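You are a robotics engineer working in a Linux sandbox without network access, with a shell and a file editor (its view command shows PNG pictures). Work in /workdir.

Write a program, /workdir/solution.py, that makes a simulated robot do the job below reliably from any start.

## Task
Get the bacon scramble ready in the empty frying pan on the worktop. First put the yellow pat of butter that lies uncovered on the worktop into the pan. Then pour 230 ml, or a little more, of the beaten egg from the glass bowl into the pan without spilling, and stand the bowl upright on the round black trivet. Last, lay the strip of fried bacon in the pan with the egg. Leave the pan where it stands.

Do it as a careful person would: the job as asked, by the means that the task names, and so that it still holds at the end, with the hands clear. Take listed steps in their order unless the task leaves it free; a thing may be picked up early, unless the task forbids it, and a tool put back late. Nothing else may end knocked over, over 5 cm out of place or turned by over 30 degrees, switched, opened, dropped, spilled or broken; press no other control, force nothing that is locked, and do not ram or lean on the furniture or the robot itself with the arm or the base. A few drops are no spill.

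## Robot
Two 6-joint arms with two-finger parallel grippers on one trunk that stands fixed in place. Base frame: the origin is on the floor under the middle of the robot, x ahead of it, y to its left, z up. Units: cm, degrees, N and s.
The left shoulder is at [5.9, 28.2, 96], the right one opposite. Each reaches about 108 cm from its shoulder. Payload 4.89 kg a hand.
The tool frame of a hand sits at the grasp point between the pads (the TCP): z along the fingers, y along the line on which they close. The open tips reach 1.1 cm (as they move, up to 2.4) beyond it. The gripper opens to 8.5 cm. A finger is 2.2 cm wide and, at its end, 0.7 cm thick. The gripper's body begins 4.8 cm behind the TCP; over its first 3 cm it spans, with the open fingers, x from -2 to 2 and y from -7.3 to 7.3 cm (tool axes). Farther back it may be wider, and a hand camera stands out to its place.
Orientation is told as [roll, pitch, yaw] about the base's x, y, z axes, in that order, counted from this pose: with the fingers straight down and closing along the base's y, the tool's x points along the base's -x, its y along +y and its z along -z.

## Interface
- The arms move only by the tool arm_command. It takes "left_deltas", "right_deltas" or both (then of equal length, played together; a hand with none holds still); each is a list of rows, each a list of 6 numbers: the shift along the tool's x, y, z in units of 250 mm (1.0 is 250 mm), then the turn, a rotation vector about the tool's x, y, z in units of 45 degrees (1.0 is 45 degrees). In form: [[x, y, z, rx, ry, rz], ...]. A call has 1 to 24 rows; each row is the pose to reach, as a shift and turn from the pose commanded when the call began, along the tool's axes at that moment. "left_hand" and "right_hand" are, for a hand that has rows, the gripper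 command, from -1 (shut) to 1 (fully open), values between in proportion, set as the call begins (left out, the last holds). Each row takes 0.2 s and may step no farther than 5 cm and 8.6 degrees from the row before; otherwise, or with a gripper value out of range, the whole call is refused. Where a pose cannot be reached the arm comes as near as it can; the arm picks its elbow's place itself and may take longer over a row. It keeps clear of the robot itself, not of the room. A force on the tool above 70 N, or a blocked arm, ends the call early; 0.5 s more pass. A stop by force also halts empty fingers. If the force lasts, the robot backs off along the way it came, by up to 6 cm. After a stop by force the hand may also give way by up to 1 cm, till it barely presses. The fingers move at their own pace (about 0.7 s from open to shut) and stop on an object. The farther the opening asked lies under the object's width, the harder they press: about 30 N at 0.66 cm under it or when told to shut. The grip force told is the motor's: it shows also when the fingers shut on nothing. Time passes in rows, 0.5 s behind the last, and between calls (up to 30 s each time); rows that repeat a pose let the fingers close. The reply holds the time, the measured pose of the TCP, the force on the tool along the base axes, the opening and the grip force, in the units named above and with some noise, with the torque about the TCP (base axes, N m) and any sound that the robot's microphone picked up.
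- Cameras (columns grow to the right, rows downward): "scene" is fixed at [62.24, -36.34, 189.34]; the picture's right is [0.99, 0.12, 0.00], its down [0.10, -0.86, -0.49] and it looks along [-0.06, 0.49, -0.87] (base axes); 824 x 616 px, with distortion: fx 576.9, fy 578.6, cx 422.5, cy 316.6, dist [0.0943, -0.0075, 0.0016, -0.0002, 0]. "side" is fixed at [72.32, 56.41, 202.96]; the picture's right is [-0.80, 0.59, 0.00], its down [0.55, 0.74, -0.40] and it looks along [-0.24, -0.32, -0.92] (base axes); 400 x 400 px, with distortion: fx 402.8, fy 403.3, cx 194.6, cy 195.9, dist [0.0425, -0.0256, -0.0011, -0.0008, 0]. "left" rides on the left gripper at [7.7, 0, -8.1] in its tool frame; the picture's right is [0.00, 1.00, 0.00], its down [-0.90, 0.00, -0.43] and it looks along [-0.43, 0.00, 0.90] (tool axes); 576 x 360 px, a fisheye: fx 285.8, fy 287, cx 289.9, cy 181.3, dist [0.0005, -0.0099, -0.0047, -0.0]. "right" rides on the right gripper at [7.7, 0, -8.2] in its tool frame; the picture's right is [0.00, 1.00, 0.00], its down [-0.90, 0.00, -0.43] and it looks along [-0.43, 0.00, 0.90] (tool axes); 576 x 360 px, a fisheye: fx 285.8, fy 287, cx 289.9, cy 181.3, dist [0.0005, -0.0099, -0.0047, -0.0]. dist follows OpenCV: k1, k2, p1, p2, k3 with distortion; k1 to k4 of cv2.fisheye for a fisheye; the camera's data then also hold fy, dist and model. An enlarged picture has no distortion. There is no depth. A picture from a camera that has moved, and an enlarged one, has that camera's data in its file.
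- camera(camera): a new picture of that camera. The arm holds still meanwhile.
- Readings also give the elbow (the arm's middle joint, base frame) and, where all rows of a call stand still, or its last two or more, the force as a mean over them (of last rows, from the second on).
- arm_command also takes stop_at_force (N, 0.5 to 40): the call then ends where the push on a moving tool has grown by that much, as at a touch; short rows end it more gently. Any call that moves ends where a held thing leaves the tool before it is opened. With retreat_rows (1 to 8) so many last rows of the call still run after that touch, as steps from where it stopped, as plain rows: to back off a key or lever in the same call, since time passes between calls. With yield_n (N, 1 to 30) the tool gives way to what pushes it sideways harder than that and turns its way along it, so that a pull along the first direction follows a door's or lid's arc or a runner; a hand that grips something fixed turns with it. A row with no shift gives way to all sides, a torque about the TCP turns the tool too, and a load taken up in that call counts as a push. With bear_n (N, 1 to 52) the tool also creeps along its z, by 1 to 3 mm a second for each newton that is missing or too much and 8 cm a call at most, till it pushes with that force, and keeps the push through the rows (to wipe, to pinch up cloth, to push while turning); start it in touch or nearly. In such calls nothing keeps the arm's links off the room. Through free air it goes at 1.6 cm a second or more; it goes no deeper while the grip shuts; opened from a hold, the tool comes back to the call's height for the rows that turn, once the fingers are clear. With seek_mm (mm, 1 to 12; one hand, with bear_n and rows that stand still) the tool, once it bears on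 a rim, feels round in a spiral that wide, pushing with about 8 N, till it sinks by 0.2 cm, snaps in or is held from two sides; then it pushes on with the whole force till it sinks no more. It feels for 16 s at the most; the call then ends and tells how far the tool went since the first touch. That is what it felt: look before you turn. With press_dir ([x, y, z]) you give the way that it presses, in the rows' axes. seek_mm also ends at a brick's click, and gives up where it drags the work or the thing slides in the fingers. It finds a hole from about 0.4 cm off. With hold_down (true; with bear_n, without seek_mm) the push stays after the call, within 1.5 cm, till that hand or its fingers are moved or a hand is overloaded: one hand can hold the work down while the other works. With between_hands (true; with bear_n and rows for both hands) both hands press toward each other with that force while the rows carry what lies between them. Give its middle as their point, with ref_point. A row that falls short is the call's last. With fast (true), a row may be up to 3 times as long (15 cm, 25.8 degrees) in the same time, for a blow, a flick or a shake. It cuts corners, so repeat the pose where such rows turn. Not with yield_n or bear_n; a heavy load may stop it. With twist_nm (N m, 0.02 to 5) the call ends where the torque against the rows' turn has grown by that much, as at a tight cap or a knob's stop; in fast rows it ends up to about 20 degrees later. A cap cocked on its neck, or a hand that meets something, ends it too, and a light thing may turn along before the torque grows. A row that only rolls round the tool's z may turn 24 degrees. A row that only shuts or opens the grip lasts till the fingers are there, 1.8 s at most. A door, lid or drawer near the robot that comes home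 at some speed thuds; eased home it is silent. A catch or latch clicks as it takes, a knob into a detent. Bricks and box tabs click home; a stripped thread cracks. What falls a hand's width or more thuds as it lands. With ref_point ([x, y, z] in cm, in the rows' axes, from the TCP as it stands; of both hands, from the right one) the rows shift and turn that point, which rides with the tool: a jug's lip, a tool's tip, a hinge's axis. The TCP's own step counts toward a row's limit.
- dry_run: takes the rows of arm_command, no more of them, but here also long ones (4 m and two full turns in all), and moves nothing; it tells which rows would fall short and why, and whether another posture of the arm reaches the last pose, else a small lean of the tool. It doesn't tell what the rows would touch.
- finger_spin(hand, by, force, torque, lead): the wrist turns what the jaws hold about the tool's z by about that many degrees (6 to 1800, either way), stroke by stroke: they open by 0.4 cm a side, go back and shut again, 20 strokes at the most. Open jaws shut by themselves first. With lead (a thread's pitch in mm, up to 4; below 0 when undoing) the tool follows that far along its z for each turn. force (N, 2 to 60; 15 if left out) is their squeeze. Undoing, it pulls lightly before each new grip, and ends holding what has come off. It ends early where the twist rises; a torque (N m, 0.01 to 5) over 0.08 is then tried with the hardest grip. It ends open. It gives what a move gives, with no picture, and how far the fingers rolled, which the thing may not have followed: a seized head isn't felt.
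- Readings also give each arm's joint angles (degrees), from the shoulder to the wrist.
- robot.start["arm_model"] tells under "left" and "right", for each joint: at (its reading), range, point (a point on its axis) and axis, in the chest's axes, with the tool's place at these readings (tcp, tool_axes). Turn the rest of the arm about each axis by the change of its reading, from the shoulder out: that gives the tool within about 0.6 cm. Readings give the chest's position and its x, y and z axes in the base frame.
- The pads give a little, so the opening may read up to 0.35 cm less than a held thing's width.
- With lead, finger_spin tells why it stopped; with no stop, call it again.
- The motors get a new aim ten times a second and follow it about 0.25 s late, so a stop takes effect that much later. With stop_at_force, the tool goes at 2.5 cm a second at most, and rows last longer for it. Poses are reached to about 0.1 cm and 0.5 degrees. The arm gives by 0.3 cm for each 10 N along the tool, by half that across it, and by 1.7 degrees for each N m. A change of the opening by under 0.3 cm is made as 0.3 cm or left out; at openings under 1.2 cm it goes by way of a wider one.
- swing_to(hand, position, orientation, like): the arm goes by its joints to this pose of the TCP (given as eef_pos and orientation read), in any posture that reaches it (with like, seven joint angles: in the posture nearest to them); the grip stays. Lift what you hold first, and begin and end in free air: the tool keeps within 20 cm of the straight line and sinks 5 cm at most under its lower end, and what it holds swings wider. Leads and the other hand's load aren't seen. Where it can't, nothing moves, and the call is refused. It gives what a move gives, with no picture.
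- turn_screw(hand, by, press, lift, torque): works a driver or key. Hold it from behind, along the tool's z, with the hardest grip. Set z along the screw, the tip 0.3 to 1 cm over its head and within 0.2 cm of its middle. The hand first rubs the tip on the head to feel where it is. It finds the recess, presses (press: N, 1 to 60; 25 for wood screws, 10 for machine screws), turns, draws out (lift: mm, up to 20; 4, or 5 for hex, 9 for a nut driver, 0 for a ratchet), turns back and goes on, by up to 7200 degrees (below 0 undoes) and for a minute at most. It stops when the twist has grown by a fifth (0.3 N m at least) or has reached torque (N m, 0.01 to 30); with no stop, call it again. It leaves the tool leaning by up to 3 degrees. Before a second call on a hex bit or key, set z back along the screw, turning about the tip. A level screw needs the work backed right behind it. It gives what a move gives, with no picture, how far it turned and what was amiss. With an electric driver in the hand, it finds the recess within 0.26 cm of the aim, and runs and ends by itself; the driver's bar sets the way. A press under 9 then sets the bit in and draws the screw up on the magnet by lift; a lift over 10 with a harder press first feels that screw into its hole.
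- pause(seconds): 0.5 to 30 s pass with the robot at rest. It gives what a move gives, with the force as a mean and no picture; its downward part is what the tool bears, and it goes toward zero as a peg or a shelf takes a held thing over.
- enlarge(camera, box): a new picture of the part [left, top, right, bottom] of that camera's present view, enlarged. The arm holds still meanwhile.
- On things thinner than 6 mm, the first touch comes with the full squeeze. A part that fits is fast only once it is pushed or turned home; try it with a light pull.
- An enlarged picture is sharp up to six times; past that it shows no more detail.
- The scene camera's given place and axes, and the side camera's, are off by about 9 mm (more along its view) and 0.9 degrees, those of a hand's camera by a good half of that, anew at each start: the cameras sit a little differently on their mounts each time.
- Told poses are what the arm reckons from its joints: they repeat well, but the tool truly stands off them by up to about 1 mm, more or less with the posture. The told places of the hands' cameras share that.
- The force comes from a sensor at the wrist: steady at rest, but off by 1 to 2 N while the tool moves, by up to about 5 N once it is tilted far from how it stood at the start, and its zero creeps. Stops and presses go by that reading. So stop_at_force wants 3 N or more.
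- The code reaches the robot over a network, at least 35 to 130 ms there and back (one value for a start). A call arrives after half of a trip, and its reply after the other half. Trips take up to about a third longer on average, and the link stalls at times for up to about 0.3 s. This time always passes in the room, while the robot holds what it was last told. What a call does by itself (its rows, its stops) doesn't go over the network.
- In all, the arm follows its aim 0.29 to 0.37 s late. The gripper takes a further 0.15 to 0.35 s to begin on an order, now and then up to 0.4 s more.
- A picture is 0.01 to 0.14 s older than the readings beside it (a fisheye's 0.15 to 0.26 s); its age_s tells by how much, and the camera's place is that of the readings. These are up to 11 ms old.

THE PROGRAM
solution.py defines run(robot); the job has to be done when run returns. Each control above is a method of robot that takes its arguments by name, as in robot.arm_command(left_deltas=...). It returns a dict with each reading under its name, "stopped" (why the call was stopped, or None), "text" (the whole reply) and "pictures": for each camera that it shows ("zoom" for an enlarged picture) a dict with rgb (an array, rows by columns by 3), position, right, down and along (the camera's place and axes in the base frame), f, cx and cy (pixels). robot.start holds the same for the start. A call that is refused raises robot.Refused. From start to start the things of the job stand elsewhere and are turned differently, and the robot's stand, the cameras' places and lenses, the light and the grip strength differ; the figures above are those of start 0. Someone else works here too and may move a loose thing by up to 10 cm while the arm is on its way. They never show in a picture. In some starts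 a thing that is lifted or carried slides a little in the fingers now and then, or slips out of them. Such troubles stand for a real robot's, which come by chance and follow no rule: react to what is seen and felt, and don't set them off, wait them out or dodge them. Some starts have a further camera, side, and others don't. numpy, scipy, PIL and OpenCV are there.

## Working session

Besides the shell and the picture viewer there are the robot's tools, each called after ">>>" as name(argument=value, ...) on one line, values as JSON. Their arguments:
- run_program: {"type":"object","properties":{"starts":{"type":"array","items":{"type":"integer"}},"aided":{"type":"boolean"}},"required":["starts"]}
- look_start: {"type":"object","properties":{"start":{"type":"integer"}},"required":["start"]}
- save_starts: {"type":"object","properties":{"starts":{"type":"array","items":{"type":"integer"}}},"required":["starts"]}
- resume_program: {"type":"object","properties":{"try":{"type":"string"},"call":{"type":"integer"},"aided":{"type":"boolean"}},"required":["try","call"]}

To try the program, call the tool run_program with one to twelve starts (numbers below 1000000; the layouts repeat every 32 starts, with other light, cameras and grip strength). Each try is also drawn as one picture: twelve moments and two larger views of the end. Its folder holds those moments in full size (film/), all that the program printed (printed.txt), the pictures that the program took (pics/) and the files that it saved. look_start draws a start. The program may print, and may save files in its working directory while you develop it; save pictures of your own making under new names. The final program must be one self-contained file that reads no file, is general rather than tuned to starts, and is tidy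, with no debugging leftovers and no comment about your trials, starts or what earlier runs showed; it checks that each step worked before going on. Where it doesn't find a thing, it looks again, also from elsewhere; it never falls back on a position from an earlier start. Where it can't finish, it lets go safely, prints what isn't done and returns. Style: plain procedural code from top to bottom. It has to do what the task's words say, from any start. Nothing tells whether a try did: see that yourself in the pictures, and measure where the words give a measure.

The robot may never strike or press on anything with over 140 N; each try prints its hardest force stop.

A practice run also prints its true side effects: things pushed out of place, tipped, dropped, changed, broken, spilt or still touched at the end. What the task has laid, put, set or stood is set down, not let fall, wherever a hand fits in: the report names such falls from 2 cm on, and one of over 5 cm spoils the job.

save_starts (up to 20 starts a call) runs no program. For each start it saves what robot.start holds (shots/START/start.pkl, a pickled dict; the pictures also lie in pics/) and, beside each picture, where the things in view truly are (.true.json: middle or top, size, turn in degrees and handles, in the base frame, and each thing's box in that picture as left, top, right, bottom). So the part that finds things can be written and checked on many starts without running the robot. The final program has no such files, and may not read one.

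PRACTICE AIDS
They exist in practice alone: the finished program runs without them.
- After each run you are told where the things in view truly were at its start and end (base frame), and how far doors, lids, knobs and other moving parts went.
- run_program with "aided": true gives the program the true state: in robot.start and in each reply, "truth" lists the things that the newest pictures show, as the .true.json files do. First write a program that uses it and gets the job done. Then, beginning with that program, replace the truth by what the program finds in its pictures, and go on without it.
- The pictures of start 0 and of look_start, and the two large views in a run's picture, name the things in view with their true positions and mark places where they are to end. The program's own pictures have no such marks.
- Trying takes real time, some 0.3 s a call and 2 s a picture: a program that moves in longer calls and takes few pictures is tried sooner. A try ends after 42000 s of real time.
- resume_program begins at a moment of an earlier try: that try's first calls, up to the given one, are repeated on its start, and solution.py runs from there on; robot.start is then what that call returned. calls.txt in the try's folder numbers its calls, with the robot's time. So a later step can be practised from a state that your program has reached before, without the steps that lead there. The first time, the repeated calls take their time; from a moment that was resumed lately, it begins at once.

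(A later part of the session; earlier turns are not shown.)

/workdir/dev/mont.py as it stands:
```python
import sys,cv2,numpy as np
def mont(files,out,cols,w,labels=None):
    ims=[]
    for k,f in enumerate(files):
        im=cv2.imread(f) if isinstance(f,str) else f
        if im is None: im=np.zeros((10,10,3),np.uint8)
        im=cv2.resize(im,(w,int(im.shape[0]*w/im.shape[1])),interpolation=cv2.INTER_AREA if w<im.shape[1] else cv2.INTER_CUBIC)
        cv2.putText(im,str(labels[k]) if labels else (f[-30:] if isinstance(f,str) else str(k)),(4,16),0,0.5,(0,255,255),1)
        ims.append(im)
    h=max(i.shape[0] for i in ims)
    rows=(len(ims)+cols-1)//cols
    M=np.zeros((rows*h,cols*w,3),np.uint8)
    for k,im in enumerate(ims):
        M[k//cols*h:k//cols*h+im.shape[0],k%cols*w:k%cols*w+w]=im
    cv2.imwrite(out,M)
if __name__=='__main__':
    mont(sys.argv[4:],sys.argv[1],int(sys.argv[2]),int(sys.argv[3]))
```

View /workdir/dev/m0.jpg

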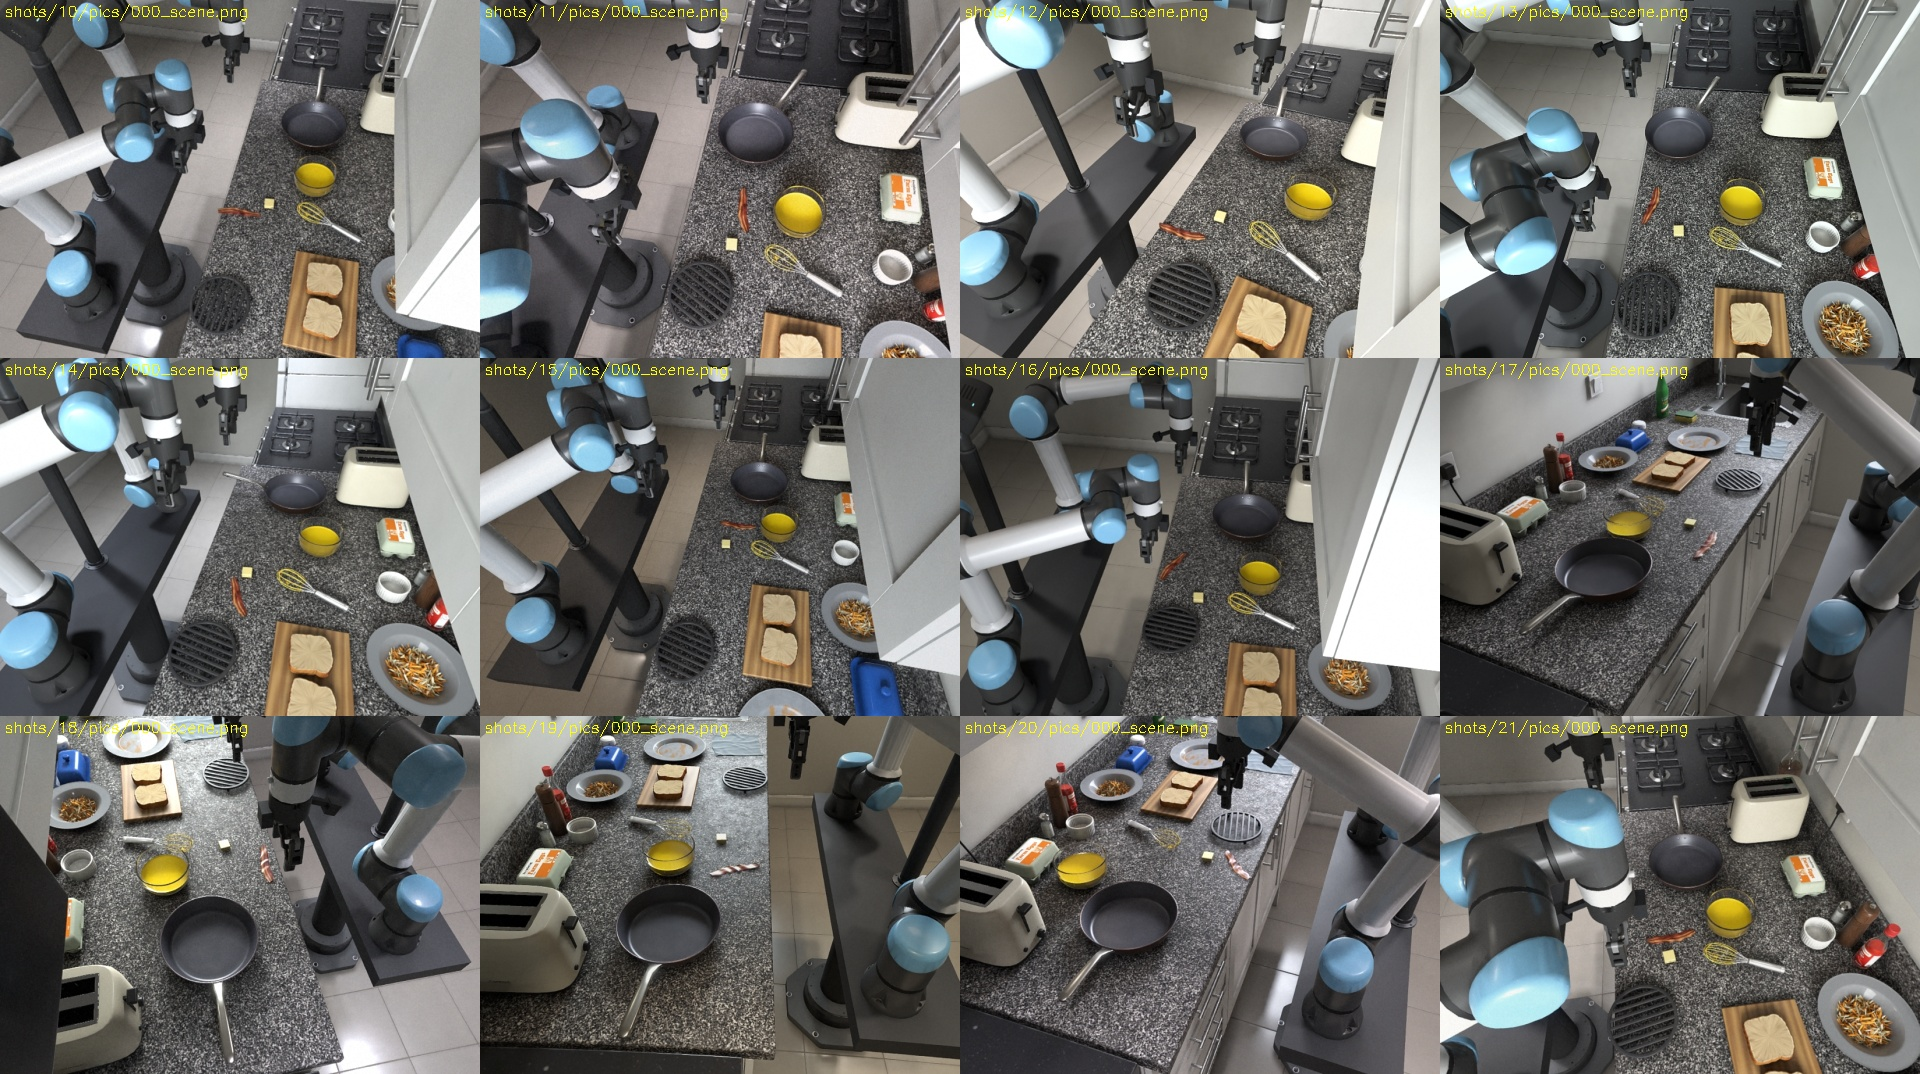

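View /workdir/dev/m1.jpg

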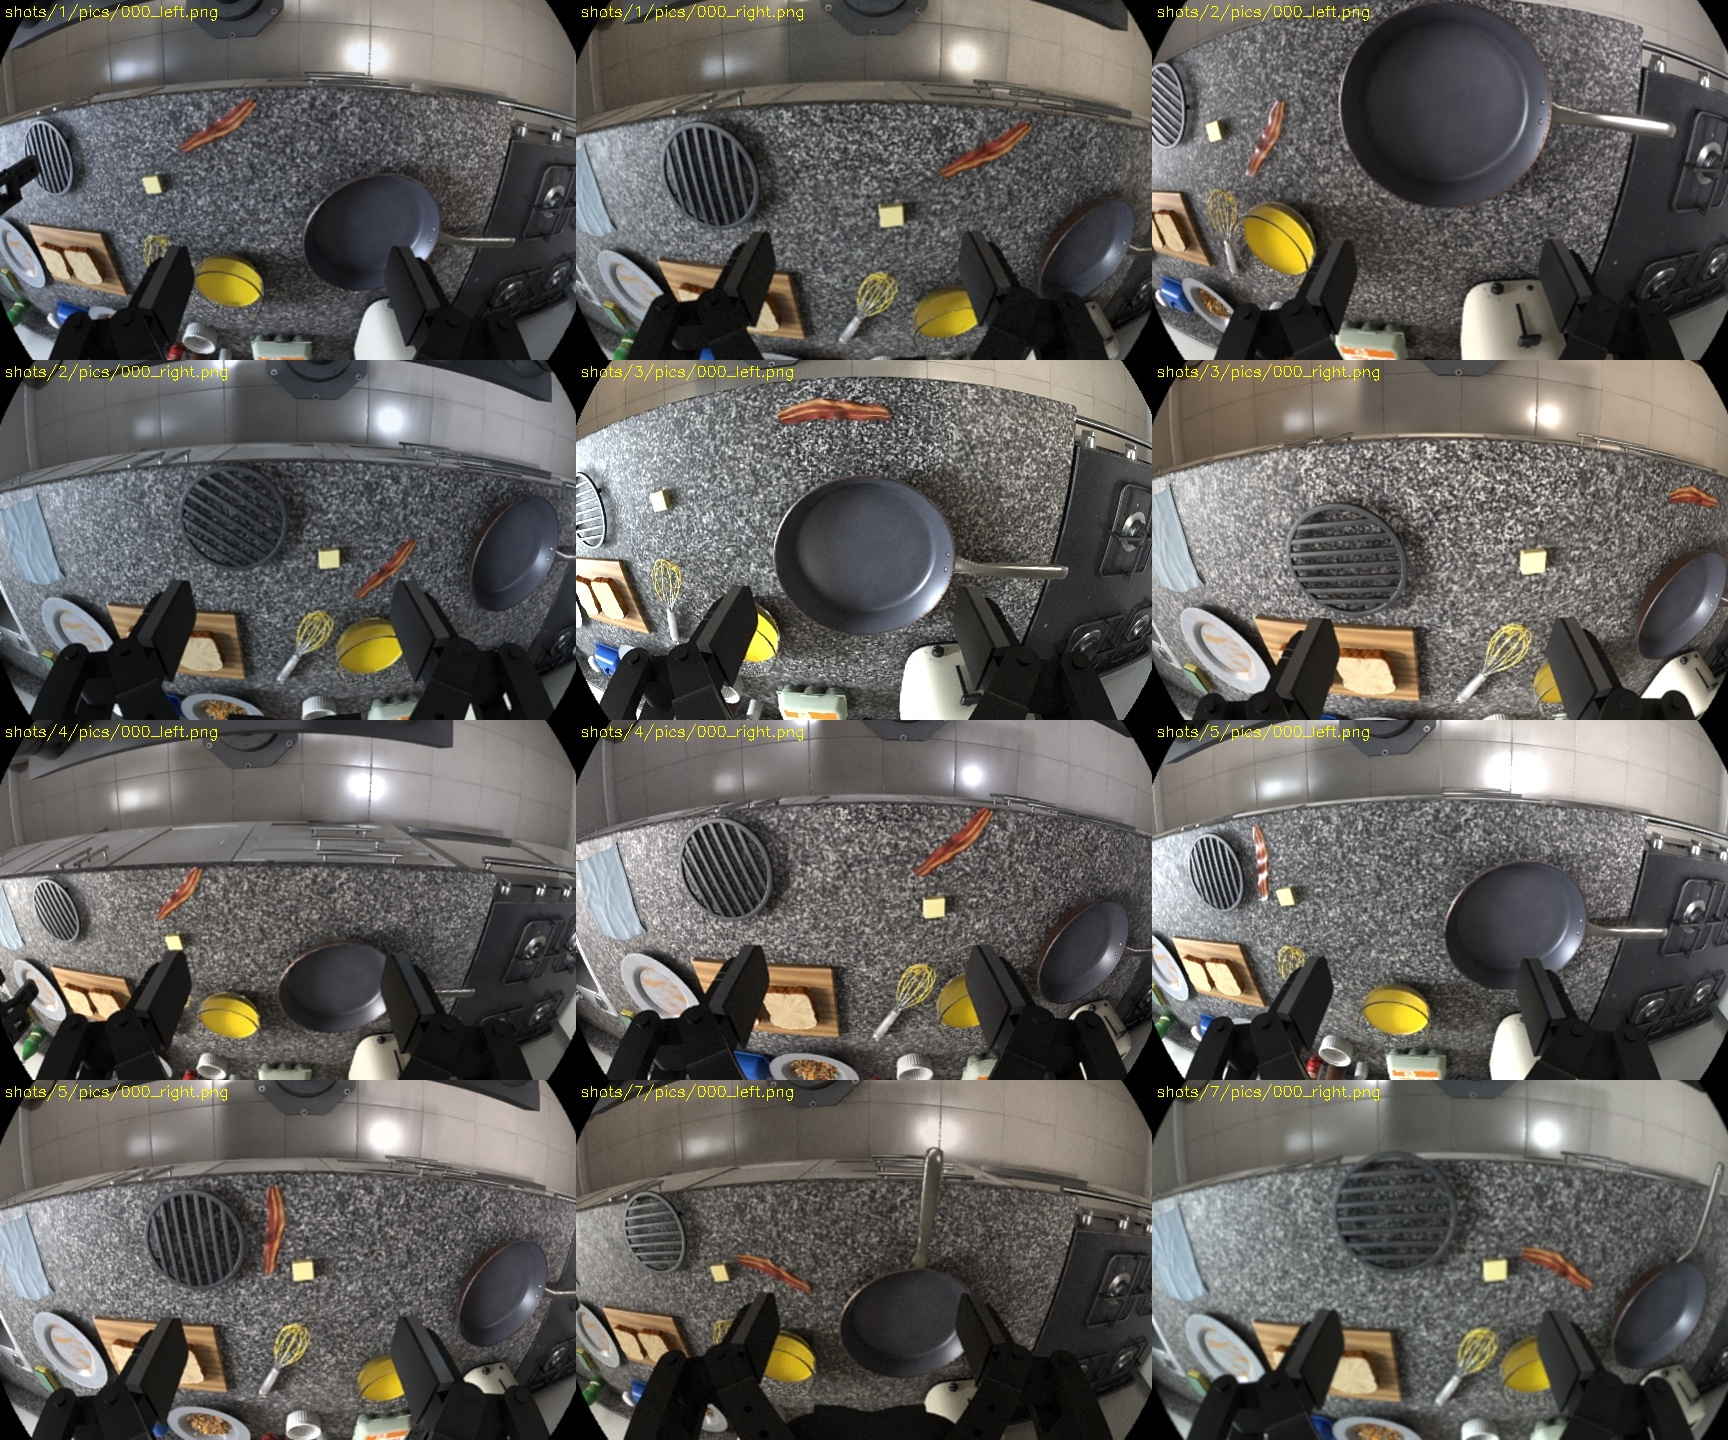

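```bash
cd /workdir; cat > dev/base.py <<'E'
import cv2
import numpy as np
from scipy import ndimage, optimize
from scipy.spatial.transform import Rotation

DOWN = np.diag([-1.0, 1.0, -1.0])
UP = np.array([0.0, 0.0, 1.0])
SIDE = {"left": 1.0, "right": -1.0}
S = {}


def turn(vector):
    return Rotation.from_rotvec(np.asarray(vector, float), degrees=True).as_matrix()


def turn_vector(matrix):
    return Rotation.from_matrix(matrix).as_rotvec(degrees=True)


def heading(angle):
    return np.array([np.cos(np.radians(angle)), np.sin(np.radians(angle)), 0.0])


def bearing(vector):
    return float(np.degrees(np.arctan2(vector[1], vector[0])))


def wrap(angle):
    return (angle + 180.0) % 360.0 - 180.0


def pose(position, axes):
    frame = np.eye(4)
    frame[:3, :3] = axes
    frame[:3, 3] = position
    return frame


def shifted(frame, offset):
    return pose(frame[:3, 3] + offset, frame[:3, :3])


def down_pose(position, yaw=0.0, pitch=0.0):
    return pose(position, turn(UP * yaw) @ turn([0, pitch, 0]) @ DOWN)


def read_pose(reply, hand):
    axes = Rotation.from_euler("xyz", reply[hand + "_orientation"], degrees=True).as_matrix()
    return pose(reply[hand + "_eef_pos"], axes @ DOWN)


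def tool(hand):
    return read_pose(S["last"], hand)


def call(control, **arguments):
    reply = getattr(S["robot"], control)(**arguments)
    S["last"] = {**S["last"], **reply}
    return reply


def arm_geometry(start, hand):
    model = start["arm_model"][hand]
    points = np.array(model["point"]) + start["chest position"]
    tcp = np.array(model["tcp"]) + start["chest position"]
    across, spoke = np.array(model["axis"][1]), np.array(model["axis"][5]) * SIDE[hand]

    def span(a, b):
        return np.linalg.norm(np.cross(points[b] - points[a], across))

    wrist = points[5] + spoke * ((tcp - points[5]) @ spoke)
    return {"base": points[0], "upper": span(1, 3), "fore": span(3, 4), "offset": (wrist - points[0]) @ across,
            "spoke": np.linalg.norm(wrist - points[5]), "hand": np.linalg.norm(tcp - wrist),
            "range": np.array(model["range"])[[0, 1, 3, 4, 5, 6]]}


def joints_for(hand, frames):
    arm, side = S["arms"][hand], SIDE[hand]
    frames = np.asarray(frames)
    x_axis, z_axis = frames[..., :3, 0], frames[..., :3, 2]
    wrist = frames[..., :3, 3] - arm["hand"] * z_axis - arm["base"]
    with np.errstate(invalid="ignore"):
        swing = np.arctan2(wrist[..., 1], wrist[..., 0]) - np.arcsin(arm["offset"] / np.hypot(wrist[..., 0], wrist[..., 1]))
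        out = np.stack([np.cos(swing), np.sin(swing), 0 * swing], -1)
        across = np.cross(UP, out)
        spoke = np.cross(z_axis, across)
        spoke /= np.linalg.norm(spoke, axis=-1, keepdims=True)
        end = wrist - arm["spoke"] * spoke
        reach, rise = (end * out).sum(-1), end[..., 2]
        elbow = np.arccos((reach ** 2 + rise ** 2 - arm["upper"] ** 2 - arm["fore"] ** 2) / (2 * arm["upper"] * arm["fore"]))
        shoulder = np.arctan2(reach, rise) - np.arctan2(arm["fore"] * np.sin(elbow), arm["upper"] + arm["fore"] * np.cos(elbow))
        dip = np.arctan2(-spoke[..., 2], (spoke * out).sum(-1))
        lean = np.arcsin((z_axis * across).sum(-1))
        roll = np.arctan2((np.cross(-spoke, x_axis) * z_axis).sum(-1), (-spoke * x_axis).sum(-1))
    return np.degrees(np.stack([-side * swing, shoulder, elbow, shoulder + elbow - dip, np.pi / 2 + side * lean, -side * roll], -1))


def camera_axes(picture):
    return np.array([picture["right"], picture["down"], picture["along"]]).T


def project(picture, points):
    local = (np.asarray(points, float) - picture["position"]) @ camera_axes(picture)
    k = picture.get("dist", np.zeros(5))
    if picture.get("model") == "fisheye":
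        radius = np.hypot(local[..., 0], local[..., 1]) + 1e-9
        angle = np.arctan2(radius, local[..., 2])
        square = np.minimum(angle, 1.4) ** 2
        scale = angle * (1 + square * (k[0] + square * (k[1] + square * (k[2] + square * k[3])))) / radius
        u, v = local[..., 0] * scale, local[..., 1] * scale
    else:
        depth = np.maximum(local[..., 2], 1e-3)
        x, y = local[..., 0] / depth, local[..., 1] / depth
        square = np.minimum(x * x + y * y, 1.5)
        scale = 1 + square * (k[0] + square * (k[1] + square * k[4]))
        u = x * scale + 2 * k[2] * x * y + k[3] * (square + 2 * x * x)
        v = y * scale + 2 * k[3] * x * y + k[2] * (square + 2 * y * y)
    return np.stack([picture["f"] * u + picture["cx"], picture.get("fy", picture["f"]) * v + picture["cy"]], -1)


def rays(picture, pixels):
    matrix = np.array([[picture["f"], 0, picture["cx"]], [0, picture.get("fy", picture["f"]), picture["cy"]], [0, 0, 1]])
    pixels = np.asarray(pixels, float).reshape(-1, 1, 2)
    undo = cv2.fisheye.undistortPoints if picture.get("model") == "fisheye" else cv2.undistortPoints
    flat = undo(pixels, matrix, np.asarray(picture.get("dist", np.zeros(5)), float)).reshape(-1, 2)
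    directions = np.column_stack([flat, np.ones(len(flat))]) @ camera_axes(picture).T
    return directions / np.linalg.norm(directions, axis=1, keepdims=True)


def on_level(picture, pixels, height):
    directions = rays(picture, pixels)
    return picture["position"] + directions * ((height - picture["position"][2]) / directions[:, 2:])
E
cat > dev/t1.py <<'E'
import pickle,sys
sys.path.insert(0,'/workdir/dev')
from base import *
for i in [0,1,2,3,17]:
    s=pickle.load(open(f'/workdir/shots/{i}/start.pkl','rb'))
    S['arms']={h:arm_geometry(s,h) for h in SIDE}
    for h in SIDE:
        print(np.round(joints_for(h,read_pose(s,h)),1), s[h+'_joint angles'])
print(S['arms'])
E
python3 dev/t1.py
```

```text
[ 0.2 -7.8 84.8 76.9 89.9  0.2] [0.3, -7.8, 0.0, 84.8, 76.9, 89.9, 0.3]
[29.2 -5.9 83.3 77.4 90.  29.1] [29.2, -5.9, 0.0, 83.3, 77.4, 90.0, 29.2]
[  5.3 -14.8  82.5  67.7  90.    5.3] [5.3, -14.8, 0.0, 82.6, 67.7, 90.0, 5.3]
[34.1 -0.6 84.6 83.9 90.  34.1] [34.1, -0.7, 0.0, 84.6, 83.9, 90.0, 34.1]
[-6.9 -3.6 84.2 80.7 89.9 -6.8] [-7.0, -3.5, 0.0, 84.2, 80.7, 89.9, -6.9]
[26.7 -7.9 80.5 72.4 90.  26.7] [26.7, -7.9, 0.0, 80.5, 72.4, 90.0, 26.6]
[-13.1  -1.6  79.6  78.   90.  -13.2] [-13.1, -1.7, 0.0, 79.7, 78.0, 90.0, -13.2]
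[25.2  3.3 80.6 83.8 90.  25.3] [25.3, 3.3, 0.0, 80.6, 83.8, 90.0, 25.3]
[ 14.6 -18.5  79.4  60.9  90.   14.6] [14.5, -18.5, 0.0, 79.4, 60.9, 90.0, 14.5]
[34.6 -0.2 84.1 84.  90.  34.7] [34.6, -0.1, 0.0, 84.0, 84.0, 90.0, 34.7]
{'left': {'base': array([ 5.99, 42.01, 96.01]), 'upper': np.float64(42.499865038878646), 'fore': np.float64(39.19697736939436), 'offset': np.float64(-13.397839000000001), 'spoke': np.float64(10.002811674254888), 'hand': np.float64(24.2040055896318), 'range': array([[-170.,  170.],
       [ -95.,  112.],
       [   2.,  164.],
       [ -66.,  273.],
       [-170.,  170.],
       [-175.,  175.]])}, 'right': {'base': array([  5.99, -41.99,  96.01]), 'upper': np.float64(42.500232816419945), 'fore': np.float64(39.21002780158761), 'offset': np.float64(13.399208000000007), 'spoke': np.float64(10.00907294846702), 'hand': np.float64(24.206104986201545), 'range': array([[-170.,  170.],
       [ -95.,  112.],
       [   2.,  164.],
       [ -66.,  273.],
       [-170.,  170.],
       [-175.,  175.]])}}
```

```bash
cd /workdir; cat > dev/move0.py <<'E'


def between(start, goal, shares):
    spin = turn_vector(goal[:3, :3] @ start[:3, :3].T)
    return [pose(start[:3, 3] + s * (goal[:3, 3] - start[:3, 3]), turn(spin * s) @ start[:3, :3]) for s in shares]


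def rows_for(start, frames):
    local = [np.linalg.inv(start) @ f for f in frames]
    return [[*(f[:3, 3] / 25).tolist(), *(turn_vector(f[:3, :3]) / 45).tolist()] for f in local]


def follow(hand, frames, grip=None, **options):
    if grip is not None:
        options[hand + "_hand"] = float(np.clip(grip / 4.25 - 1, -1, 1))
    return call("arm_command", **{hand + "_deltas": rows_for(tool(hand), frames)}, **options)


def move(hand, goal, pace=3.0, grip=None, **options):
    start = tool(hand)
    size = max(np.linalg.norm(goal[:3, 3] - start[:3, 3]), np.linalg.norm(turn_vector(goal[:3, :3] @ start[:3, :3].T)) / 1.7)
    legs = max(1, int(np.ceil(size / pace / 24)))
    for target in between(start, goal, np.arange(1, legs + 1) / legs):
        count = int(np.clip(np.ceil(size / legs / pace), 2, 24))
        t = np.arange(1, count + 1) / count
        reply = follow(hand, between(tool(hand), target, t * t * (3 - 2 * t)), grip, **options)
        if reply["stopped"]:
            break
    return reply


def setup(robot):
    S.update(robot=robot, last=dict(robot.start), arms={h: arm_geometry(robot.start, h) for h in SIDE}, log=[])


def snap(cam, tag=""):
    r = call("camera", camera=cam)
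    p = r["pictures"][cam]
    S["log"].append((tag, cam, p, {k: v for k, v in S["last"].items() if k not in ("pictures", "arm_model")}))
    return p


def dump():
    import pickle
    pickle.dump(S["log"], open("log.pkl", "wb"))


def things(reply):
    return {t["name"] + ("_top" if "top" in t else ""): t for t in reply["truth"]}


def show(tag, hand="left"):
    r = S["last"]
    print(tag, r["time_s"], r[hand + "_eef_pos"], r[hand + "_orientation"], "F", r[hand + "_wrist_force"], "T", r[hand + "_torque"], "w", r[hand + "_grip_width"], r[hand + "_finger_force"], r["stopped"])
E
cat > dev/e1.py <<'E'


def run(robot):
    setup(robot)
    T = things(robot.start)
    r = move("right", down_pose([30, -55, 125]))
    print(r["text"]); print(list(r["pictures"]), list(r))
    for i in range(6):
        r = call("pause", seconds=2)
        show("pause")
    print(r["text"])
    for i in range(4):
        r = follow("left", [tool("left")])
        show("still")
    bowl = np.array(T["glass mixing bowl"]["centre"])
    pan = np.array(T["pan_top"]["top"])
    move("left", down_pose([pan[0], pan[1], 118]))
    snap("left", "pan")
    move("left", down_pose([pan[0] - 5, pan[1], 106]))
    snap("left", "pan")
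    move("left", down_pose([pan[0] - 18, pan[1] - 5, 104], 0, -20))
    snap("left", "pan")
    for n in ["pat of butter", "strip of fried bacon"]:
        p = T[n]["centre"]
        move("left", down_pose([p[0], p[1], 106]))
        snap("left", n)
        move("left", down_pose([p[0], p[1], 97]))
        snap("left", n)
    move("left", down_pose([55, 10, 104], 0, -35))
    snap("left", "bowl")
    move("left", down_pose([64, 10, 97], 0, -50))
    snap("left", "bowl")
    move("left", down_pose([64, 10, 110], 0, -20))
    snap("left", "bowl")
    move("left", down_pose([76, 10, 108], 0, 0))
    snap("left", "bowl")
    move("left", down_pose([78, 10, 104], 0, 0))
    snap("left", "bowl")
    show("x")
    for i in range(4):
        r = call("pause", seconds=2)
        show("pause")
    move("left", down_pose([50, 25, 125]))
    for cam in ["scene", "side"]:
        p = robot.start["pictures"][cam]
        u, v = project(p, bowl)
        d = 70 if cam == "scene" else 45
        r = call("enlarge", camera=cam, box=[int(u - d), int(v - d), int(u + d), int(v + d)])
        print(r["text"]); print({k: (v if k != "rgb" else v.shape) for k, v in r["pictures"]["zoom"].items()})
        S["log"].append(("zoom", cam, r["pictures"]["zoom"], {}))
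    dump()
E
cat dev/base.py dev/move0.py dev/e1.py > solution.py
```

```text
(no output)
```

>>> run_program(starts=[0], aided=true)

```text
start 0: the program ran to its end; ended at 57 s after 42 calls; force stops 0; side effects: none; picture: runs/003_start0/film.png
truly, at the start (base frame, cm): pat of butter middle [58.0, 0.0, 91.7]; pan top [63.3, 37.9, 91.4], turned 121.0 degrees; glass mixing bowl middle [78.0, 10.0, 94.8], turned -90.0 degrees; frying pan middle [58.4, 46.1, 95.2], turned 121.0 degrees; trivet top [52.3, -18.6, 92.8], turned 87.0 degrees; strip of fried bacon middle [51.6, 8.8, 91.3], turned -47.0 degrees; trivet middle [52.3, -18.6, 91.9], turned 87.0 degrees
truly, at the end (base frame, cm): pat of butter middle [58.0, 0.0, 91.7]; pan top [63.3, 37.9, 91.4], turned 121.0 degrees; glass mixing bowl middle [78.0, 10.0, 94.8], turned -90.0 degrees; frying pan middle [58.4, 46.1, 95.2], turned 121.0 degrees; trivet top [52.3, -18.6, 92.8], turned 87.0 degrees; strip of fried bacon middle [51.6, 8.8, 91.3], turned -47.0 degrees
truly, parts that move: toaster browning dial turns from 0 (shut) to 250 (open) degrees: 100 at the start, 100 to 100 on the way, 100 at the end; toaster lever slides from 0 (shut) to 76 (open) mm: -0 at the start, -0 to -0 on the way, -0 at the end; top drawer slides from 0 (shut) to 630 (open) mm: 0 at the start, 0 to 0 on the way, 0 at the end; toaster cancel button slides from 0 (shut) to 2 (open) mm: -0 at the start, -0 to -0 on the way, -0 at the end; egg carton lid turns from 0 (shut) to 150 (open) degrees: -0 at the start, -0 to -0 on the way, -0 at the end
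2.72] [-0.1, 0.1, 0.0] F [-0.2, 0.1, -0.7] T [0.0, -0.03, 0.0] w 8.53 0.1 None
pause 19.1 [48.33, 28.38, 122.72] [-0.1, 0.1, 0.0] F [-0.1, 0.3, -0.4] T [-0.03, -0.01, 0.0] w 8.53 0.1 None
time_s: 19.1
left_eef_pos: [48.33, 28.38, 122.72]
left_orientation: [-0.1, 0.1, 0.0]
left_wrist_force: [-0.1, 0.3, -0.4]
left_mean force: [0.02, 0.03, -0.74]
left_torque: [-0.03, -0.01, 0.0]
left_grip_width: 8.53
left_finger_force: 0.1
left_joint angles: [0.3, -7.8, 0.0, 84.8, 76.9, 89.9, 0.3]
left_elbow: [0.21, 41.29, 138.11]
right_eef_pos: [29.99, -54.94, 124.97]
right_orientation: [0.0, 0.0, 0.1]
right_wrist_force: [-0.4, 0.5, 0.1]
right_mean force: [-0.26, 0.35, -0.01]
right_torque: [-0.07, -0.05, 0.0]
right_grip_width: 8.53
right_finger_force: 0.0
right_joint angles: [-57.8, -30.8, 0.0, 95.6, 64.9, 90.0, -57.8]
right_elbow: [-5.0, -23.2, 132.51]
chest position: [0.01, -0.0, 96.0]
chest axes: [[1.0, 0.0, 0.0], [0.0, 1.0, 0.0], [0.0, 0.0, 1.0]]
still 20.0 [48.33, 28.38, 122.72] [-0.1, 0.1, 0.0] F [0.1, -0.2, -0.8] T [0.04, 0.01, 0.0] w 8.53 0.1 None
still 20.8 [48.33, 28.38, 122.72] [-0.1, 0.1, 0.0] F [0.1, 0.0, -0.9] T [0.01, 0.02, 0.0] w 8.53 0.1 None
still 21.7 [48.33, 28.38, 122.72] [-0.1, 0.1, 0.0] F [0.0, 0.0, -0.9] T [0.02, 0.01, 0.01] w 8.53 0.0 None
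still 22.5 [48.33, 28.38, 122.72] [-0.1, 0.1, 0.0] F [0.0, 0.4, -0.9] T [-0.04, 0.01, 0.0] w 8.53 0.2 None
x 43.8 [78.01, 10.03, 104.02] [0.1, 0.1, 0.0] F [-0.3, 0.2, -0.1] T [-0.01, -0.05, 0.0] w 8.53 0.1 None
pause 46.4 [78.0, 10.02, 104.0] [0.1, 0.1, 0.0] F [-0.7, 0.2, 0.1] T [-0.02, -0.1, 0.01] w 8.53 0.0 None
pause 48.9 [78.0, 10.01, 104.0] [0.1, 0.1, 0.0] F [-0.6, 0.5, 0.0] T [-0.06, -0.09, 0.01] w 8.53 0.1 None
pause 51.5 [78.0, 10.02, 104.0] [0.1, 0.1, 0.0] F [-0.6, 0.6, 0.4] T [-0.08, -0.09, 0.01] w 8.53 0.0 None
pause 54.0 [78.0, 10.01, 104.0] [0.1, 0.1, 0.0] F [-0.8, 0.3, 0.1] T [-0.03, -0.12, 0.01] w 8.53 0.2 None
4.41 times; it has an f, cx and cy of its own
{'position': array([ 62.24, -36.34, 189.34]), 'right': array([0.9931, 0.1171, 0.    ]), 'down': array([ 0.1019, -0.8641, -0.4929]), 'along': array([-0.0577,  0.4895, -0.8701]), 'f': 2545.0, 'cx': -97.8, 'cy': 108.2, 'age_s': 0.075, 'rgb': (613, 824, 3)}
4.46 times; it has an f, cx and cy of its own
{'position': array([ 72.32,  56.41, 202.96]), 'right': array([-0.804 ,  0.5946,  0.    ]), 'down': array([ 0.5451,  0.7371, -0.3994]), 'along': array([-0.2375, -0.3212, -0.9168]), 'f': 1797.3, 'cx': 712.8, 'cy': 8.4, 'age_s': 0.08, 'rgb': (400, 400, 3)}
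```

```bash
cd /workdir; ls runs/003_start0 runs/003_start0/pics; head -c 2500 runs/003_start0/printed.txt | tail -c 1900; head -20 runs/003_start0/calls.txt | cut -c1-200; python3 dev/mont.py dev/m0.jpg 3 640 runs/003_start0/pics/*_left.png
```

```text
runs/003_start0:
calls.txt
film
film.png
log.pkl
pics
printed.txt
solution.py

runs/003_start0/pics:
000_left.json
000_left.png
000_right.json
000_right.png
000_scene.json
000_scene.png
000_side.json
000_side.png
017_left.json
017_left.png
019_left.json
019_left.png
022_left.json
022_left.png
024_left.json
024_left.png
026_left.json
026_left.png
029_left.json
029_left.png
031_left.json
031_left.png
033_left.json
033_left.png
036_left.json
036_left.png
038_left.json
038_left.png
040_left.json
040_left.png
042_left.json
042_left.png
051_zoom.json
051_zoom.png
052_zoom.json
052_zoom.png
a turn about the tool's z of: [230.0, -110.0]
chest position: [0.01, -0.0, 96.0]
chest axes: [[1.0, 0.0, 0.0], [0.0, 1.0, -0.0001], [0.0, 0.0001, 1.0]]
[] ['stopped', 'text', 'time_s', 'left_eef_pos', 'left_orientation', 'left_wrist_force', 'left_torque', 'left_grip_width', 'left_finger_force', 'left_joint angles', 'left_elbow', 'right_eef_pos', 'right_orientation', 'right_wrist_force', 'right_torque', 'right_grip_width', 'right_finger_force', 'right_joint angles', 'right_elbow', "right joints allow a turn about the tool's z of", 'chest position', 'chest axes', 'truth', 'pictures']
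pause 6.4 [48.33, 28.38, 122.72] [-0.1, 0.1, 0.0] F [-0.2, -0.1, -0.6] T [0.04, -0.02, 0.0] w 8.53 0.0 None
pause 8.9 [48.33, 28.38, 122.72] [-0.1, 0.1, 0.0] F [-0.3, 0.0, -0.9] T [0.01, -0.04, 0.0] w 8.53 0.0 None
pause 11.5 [48.33, 28.38, 122.72] [-0.1, 0.1, 0.0] F [0.1, 0.0, -0.9] T [0.01, 0.01, 0.0] w 8.53 0.1 None
pause 14.0 [48.33, 28.38, 122.72] [-0.1, 0.1, 0.0] F [0.2, 0.1, -0.7] T [0.0, 0.03, 0.0] w 8.53 0.1 None
pause 16.6 [48.33, 28.38, 122.72] [-0.1, 0.1, 0.0] F [-0.2, 0.1, -0.7] T [0.0, -0.03, 0.0] w 8.53 0.1 None
pause 19.1 [48.33, 28.38, 122.72] [-0.1, 0.1, 0.0] F [-0.1, 0.3, -0.4] T [-0.03, -0.01, 0.0] w 8.53 0.1 None
time_s: 19.1
left_eef_pos: [48.33, 28.38, 122.72]
left_orientation: [-0.1, 0.1, 0.0]
left_wrist_force: [-0.1, 0.3, -0.4]
left_mean force: [0.02, 0.03, -0.74]
left_torque: [-0.03, -0.01, 0.0]
left_grip_width: 8.53
left_finger_force: 0.1
left_joint angles: [0.3, -7.8, 0.0, 84.8, 76.9, 89.9, 0.3]
left_elbow: [0.21, 41.29, 138.11]
right_eef_pos: [29.99, -54.94, 124.97]
right_orientation: [0.0, 0.0, 0.1]
right_wrist_force: [-0.4, 0.5, 0.1]
right_mean force: [-0.26, 0.35, -0.01]
right_torque: [-0.07, -0.05, 0.0]
right_grip_width: 8.53
right_finger_force: 0.0
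right_joint angles: [-57.8, -30.8, 0.0, 95.6, 64.9, 90.0, -57.8]
right_elbow: [-5.0, -23.2, 132.51]
chest posi1 3.9 s arm_command
2 6.4 s pause
3 8.9 s pause
4 11.5 s pause
5 14.0 s pause
6 16.6 s pause
7 19.1 s pause
8 20.0 s arm_command
9 20.8 s arm_command
10 21.7 s arm_command
11 22.5 s arm_command
12 24.5 s arm_command
13 24.6 s camera
14 26.2 s arm_command
15 26.3 s camera
16 27.9 s arm_command
17 28.0 s camera
18 31.0 s arm_command
19 31.1 s camera
20 32.3 s arm_command
```

View /workdir/dev/m0.jpg

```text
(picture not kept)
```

```bash
cd /workdir; python3 -c "
import cv2,numpy as np
a=cv2.imread('runs/003_start0/pics/036_left.png')[170:320,170:410]
a=cv2.resize(a[::-1,::-1],None,fx=4,fy=4,interpolation=cv2.INTER_CUBIC)
b=cv2.imread('runs/003_start0/pics/051_zoom.png')
c=cv2.imread('runs/003_start0/pics/042_left.png')[50:320,140:430]
c=cv2.resize(c,None,fx=3,fy=3,interpolation=cv2.INTER_CUBIC)
d=cv2.imread('runs/003_start0/pics/038_left.png')[120:270,190:390]
d=cv2.resize(d[::-1,::-1],None,fx=4.5,fy=4.5,interpolation=cv2.INTER_CUBIC)
M=np.zeros((1430,1800,3),np.uint8)
M[:600,:960]=a;M[:613,960:960+824]=b;M[620:1430,:870]=c;M[620:620+675,880:1780]=d
cv2.imwrite('dev/m0.jpg',M)
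"
```

```text
(no output)
```

View /workdir/dev/m0.jpg

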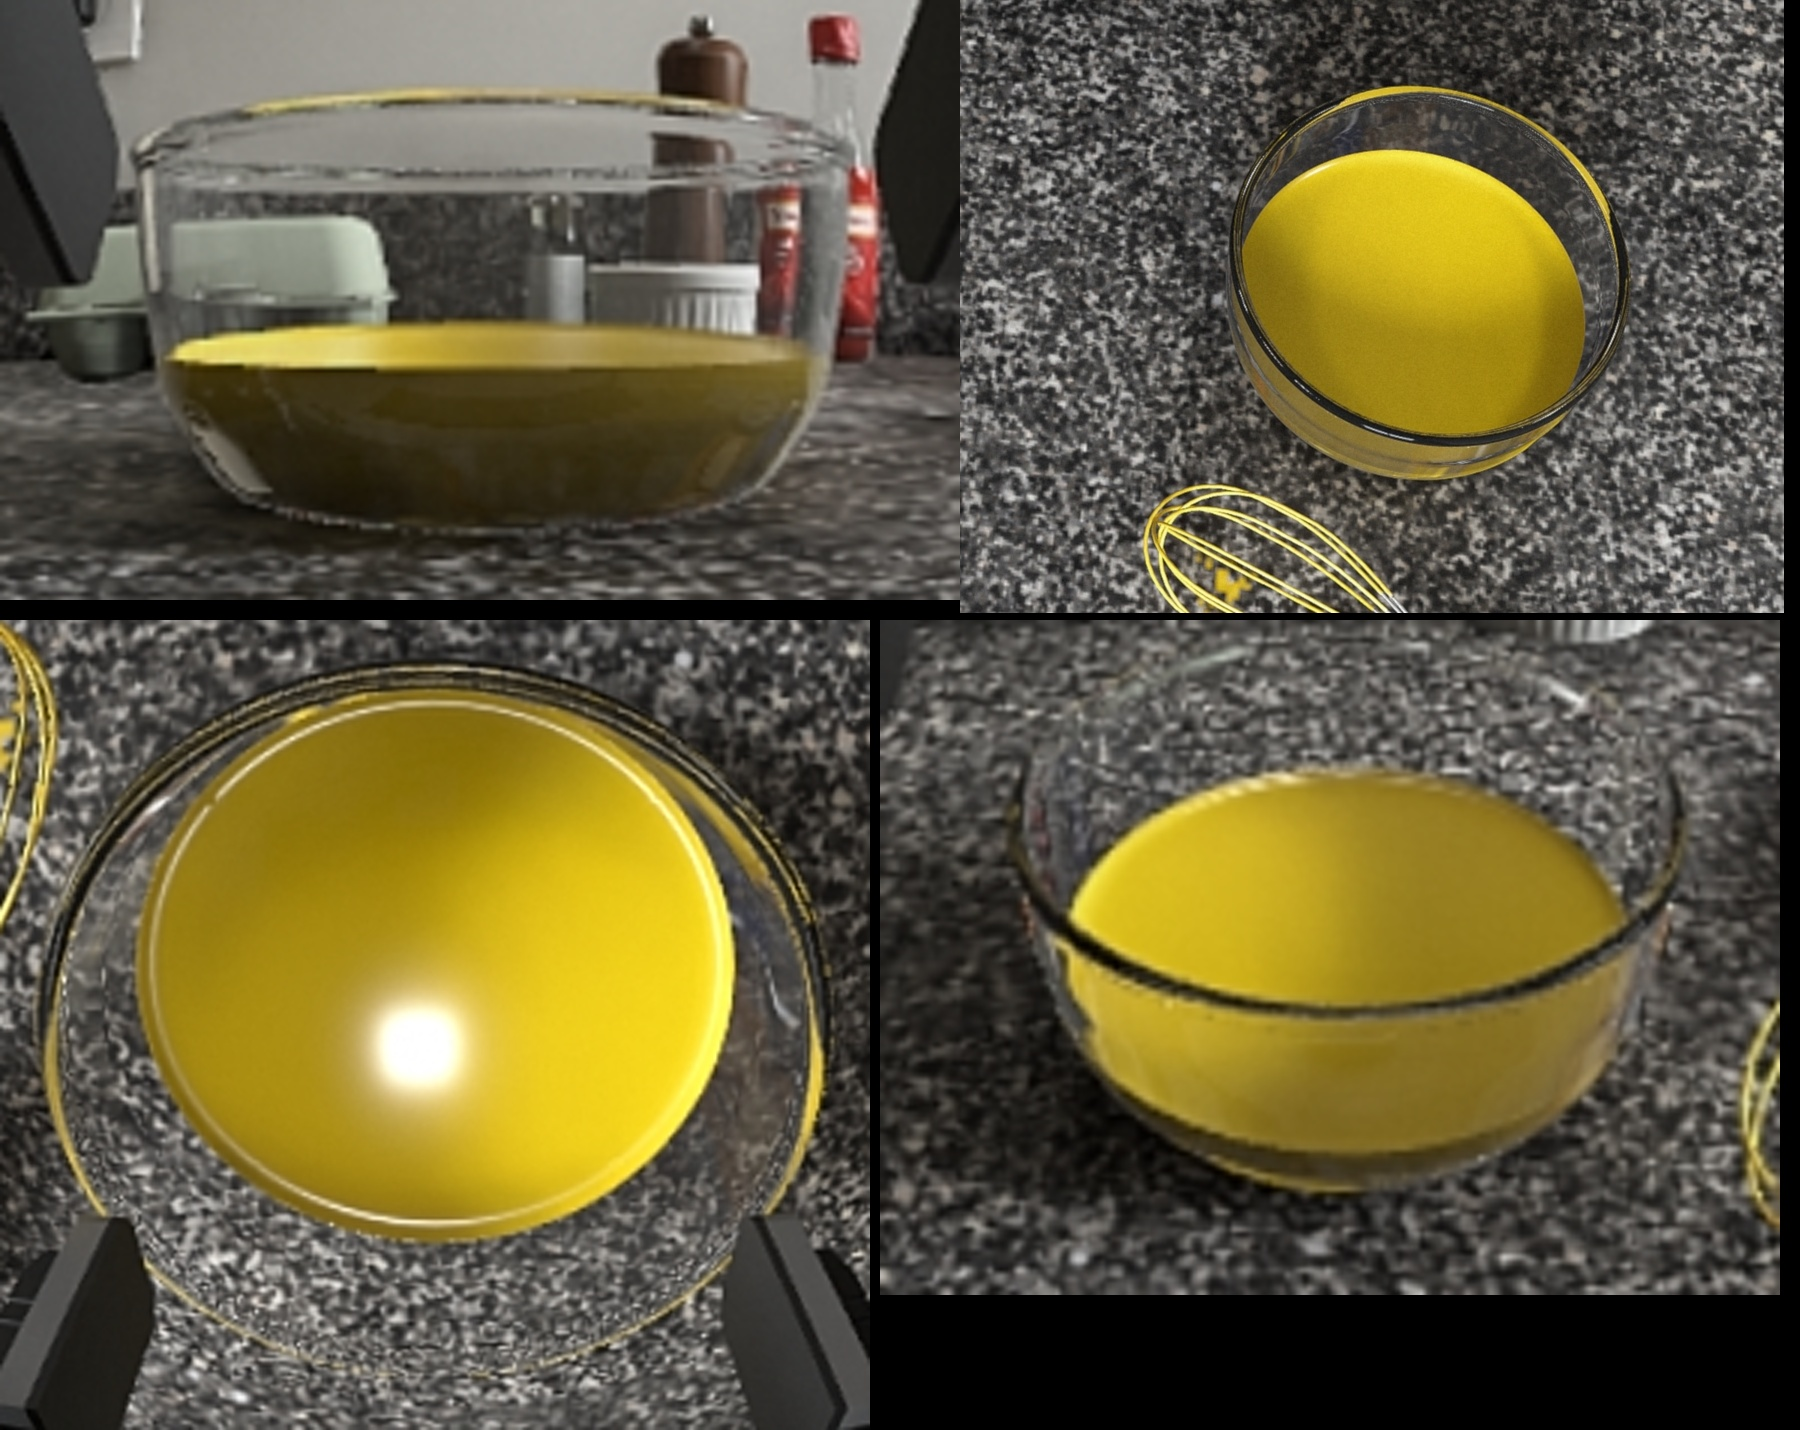

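```bash
cd /workdir; cat > dev/calib.py <<'E'


def remounted(picture, mount):
    axes = camera_axes(picture)
    right, down, along = (axes @ turn(mount[:3])).T
    return {**picture, "position": picture["position"] + axes @ mount[3:], "right": right, "down": down, "along": along}


def sample(image, pixels):
    pixels = pixels.astype(np.float32)
    return cv2.remap(image, pixels[..., 0], pixels[..., 1], cv2.INTER_LINEAR, borderValue=0)


def level_grid(centre, half, step, height):
    ticks = np.arange(-half, half + step / 2, step)
    x, y = np.meshgrid(centre[0] + ticks, centre[1] + ticks, indexing="ij")
    return np.stack([x, y, np.full_like(x, height)], -1)


def grain(picture, grid):
    grey = cv2.cvtColor(picture["rgb"], cv2.COLOR_RGB2GRAY).astype(np.float32)
    flat = sample(grey, project(picture, grid))
    return cv2.GaussianBlur(flat, (0, 0), 1.0) - cv2.GaussianBlur(flat, (0, 0), 5.0)


def grain_matches(first, second, search):
    size, found = 18, []
    for row in range(size + search, first.shape[0] - size - search, 24):
        for column in range(size + search, first.shape[1] - size - search, 24):
            patch = first[row - size:row + size + 1, column - size:column + size + 1]
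            if min(patch[:size].std(), patch[size:].std(), patch[:, :size].std(), patch[:, size:].std()) < 3:
                continue
            reach = size + search
            score = cv2.matchTemplate(second[row - reach:row + reach + 1, column - reach:column + reach + 1], patch, cv2.TM_CCOEFF_NORMED)
            _, best, _, (u, v) = cv2.minMaxLoc(score)
            if best > 0.7 and 0 < u < 2 * search and 0 < v < 2 * search:
                du = (score[v, u + 1] - score[v, u - 1]) / (2 * (2 * best - score[v, u + 1] - score[v, u - 1]))
                dv = (score[v + 1, u] - score[v - 1, u]) / (2 * (2 * best - score[v + 1, u] - score[v - 1, u]))
                found.append([row, column, row + v + dv - search, column + u + du - search])
    return np.array(found).reshape(-1, 4)


def fit_mount(pictures, centre, height):
    guess, step = np.array([0, 0, 0, 0, 0, 0, height], float), 0.12
    for search in (25, 5):
        views = [remounted(p, guess[:6]) for p in pictures]
        grid = level_grid(centre, 24, step, guess[6])
        maps = [grain(view, grid) for view in views]
        pairs = []
        for a in range(len(views)):
            for b in range(a):
                found = grain_matches(maps[a], maps[b], search)
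                if len(found) > 5:
                    ends = [grid[0, 0] + np.column_stack([found[:, k:k + 2] * step, np.zeros(len(found))]) for k in (0, 2)]
                    pairs.append([(pictures[k], (end - views[k]["position"]) @ camera_axes(views[k])) for k, end in zip((a, b), ends)])

        def misfit(values):
            gaps = [values[:6] * 0.02]
            for pair in pairs:
                spots = []
                for picture, local in pair:
                    view = remounted(picture, values[:6])
                    directions = local @ camera_axes(view).T
                    spots.append(view["position"][:2] + directions[:, :2] * (values[6] - view["position"][2]) / directions[:, 2:])
                gaps.append((spots[0] - spots[1]).ravel())
            return np.concatenate(gaps)

        guess = optimize.least_squares(misfit, guess, loss="soft_l1", f_scale=0.05).x
        fit = optimize.least_squares(misfit, guess, loss="cauchy", f_scale=0.03)
        guess = fit.x
    return guess[:6], guess[6], len(fit.fun) // 2, float(np.median(np.abs(fit.fun)))
E
cat dev/base.py dev/calib.py > dev/lib.py; cat > dev/t2.py <<'E'
import pickle,sys,time
sys.path.insert(0,'/workdir/dev')
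from lib import *
L=pickle.load(open('/workdir/runs/003_start0/log.pkl','rb'))
P=[l[2] for l in L if l[1]=='left']
t=time.time()
np.set_printoptions(precision=3,suppress=True)
print(fit_mount([P[k] for k in (3,4,5,7,9,10)],[58,8],91.0),time.time()-t)
print(fit_mount([P[k] for k in (0,1,2,7,9)],[55,20],91.0),time.time()-t)
print(P[3]['position'],P[3]['right'],P[3]['age_s'])
E
python3 dev/t2.py
```

```text
(array([ 0.062,  0.144,  0.383, -1.403, -0.739,  0.109]), np.float64(90.6001457638321), 1030, 0.03836846389510029) 1.1129350662231445
(array([ 0.044,  0.249,  0.112,  7.747, -0.642,  0.311]), np.float64(90.6790290241019), 640, 0.03742080643243639) 1.9236769676208496
[ 50.3   -0.02 114.1 ] [-0.001  1.     0.006] 0.242
```

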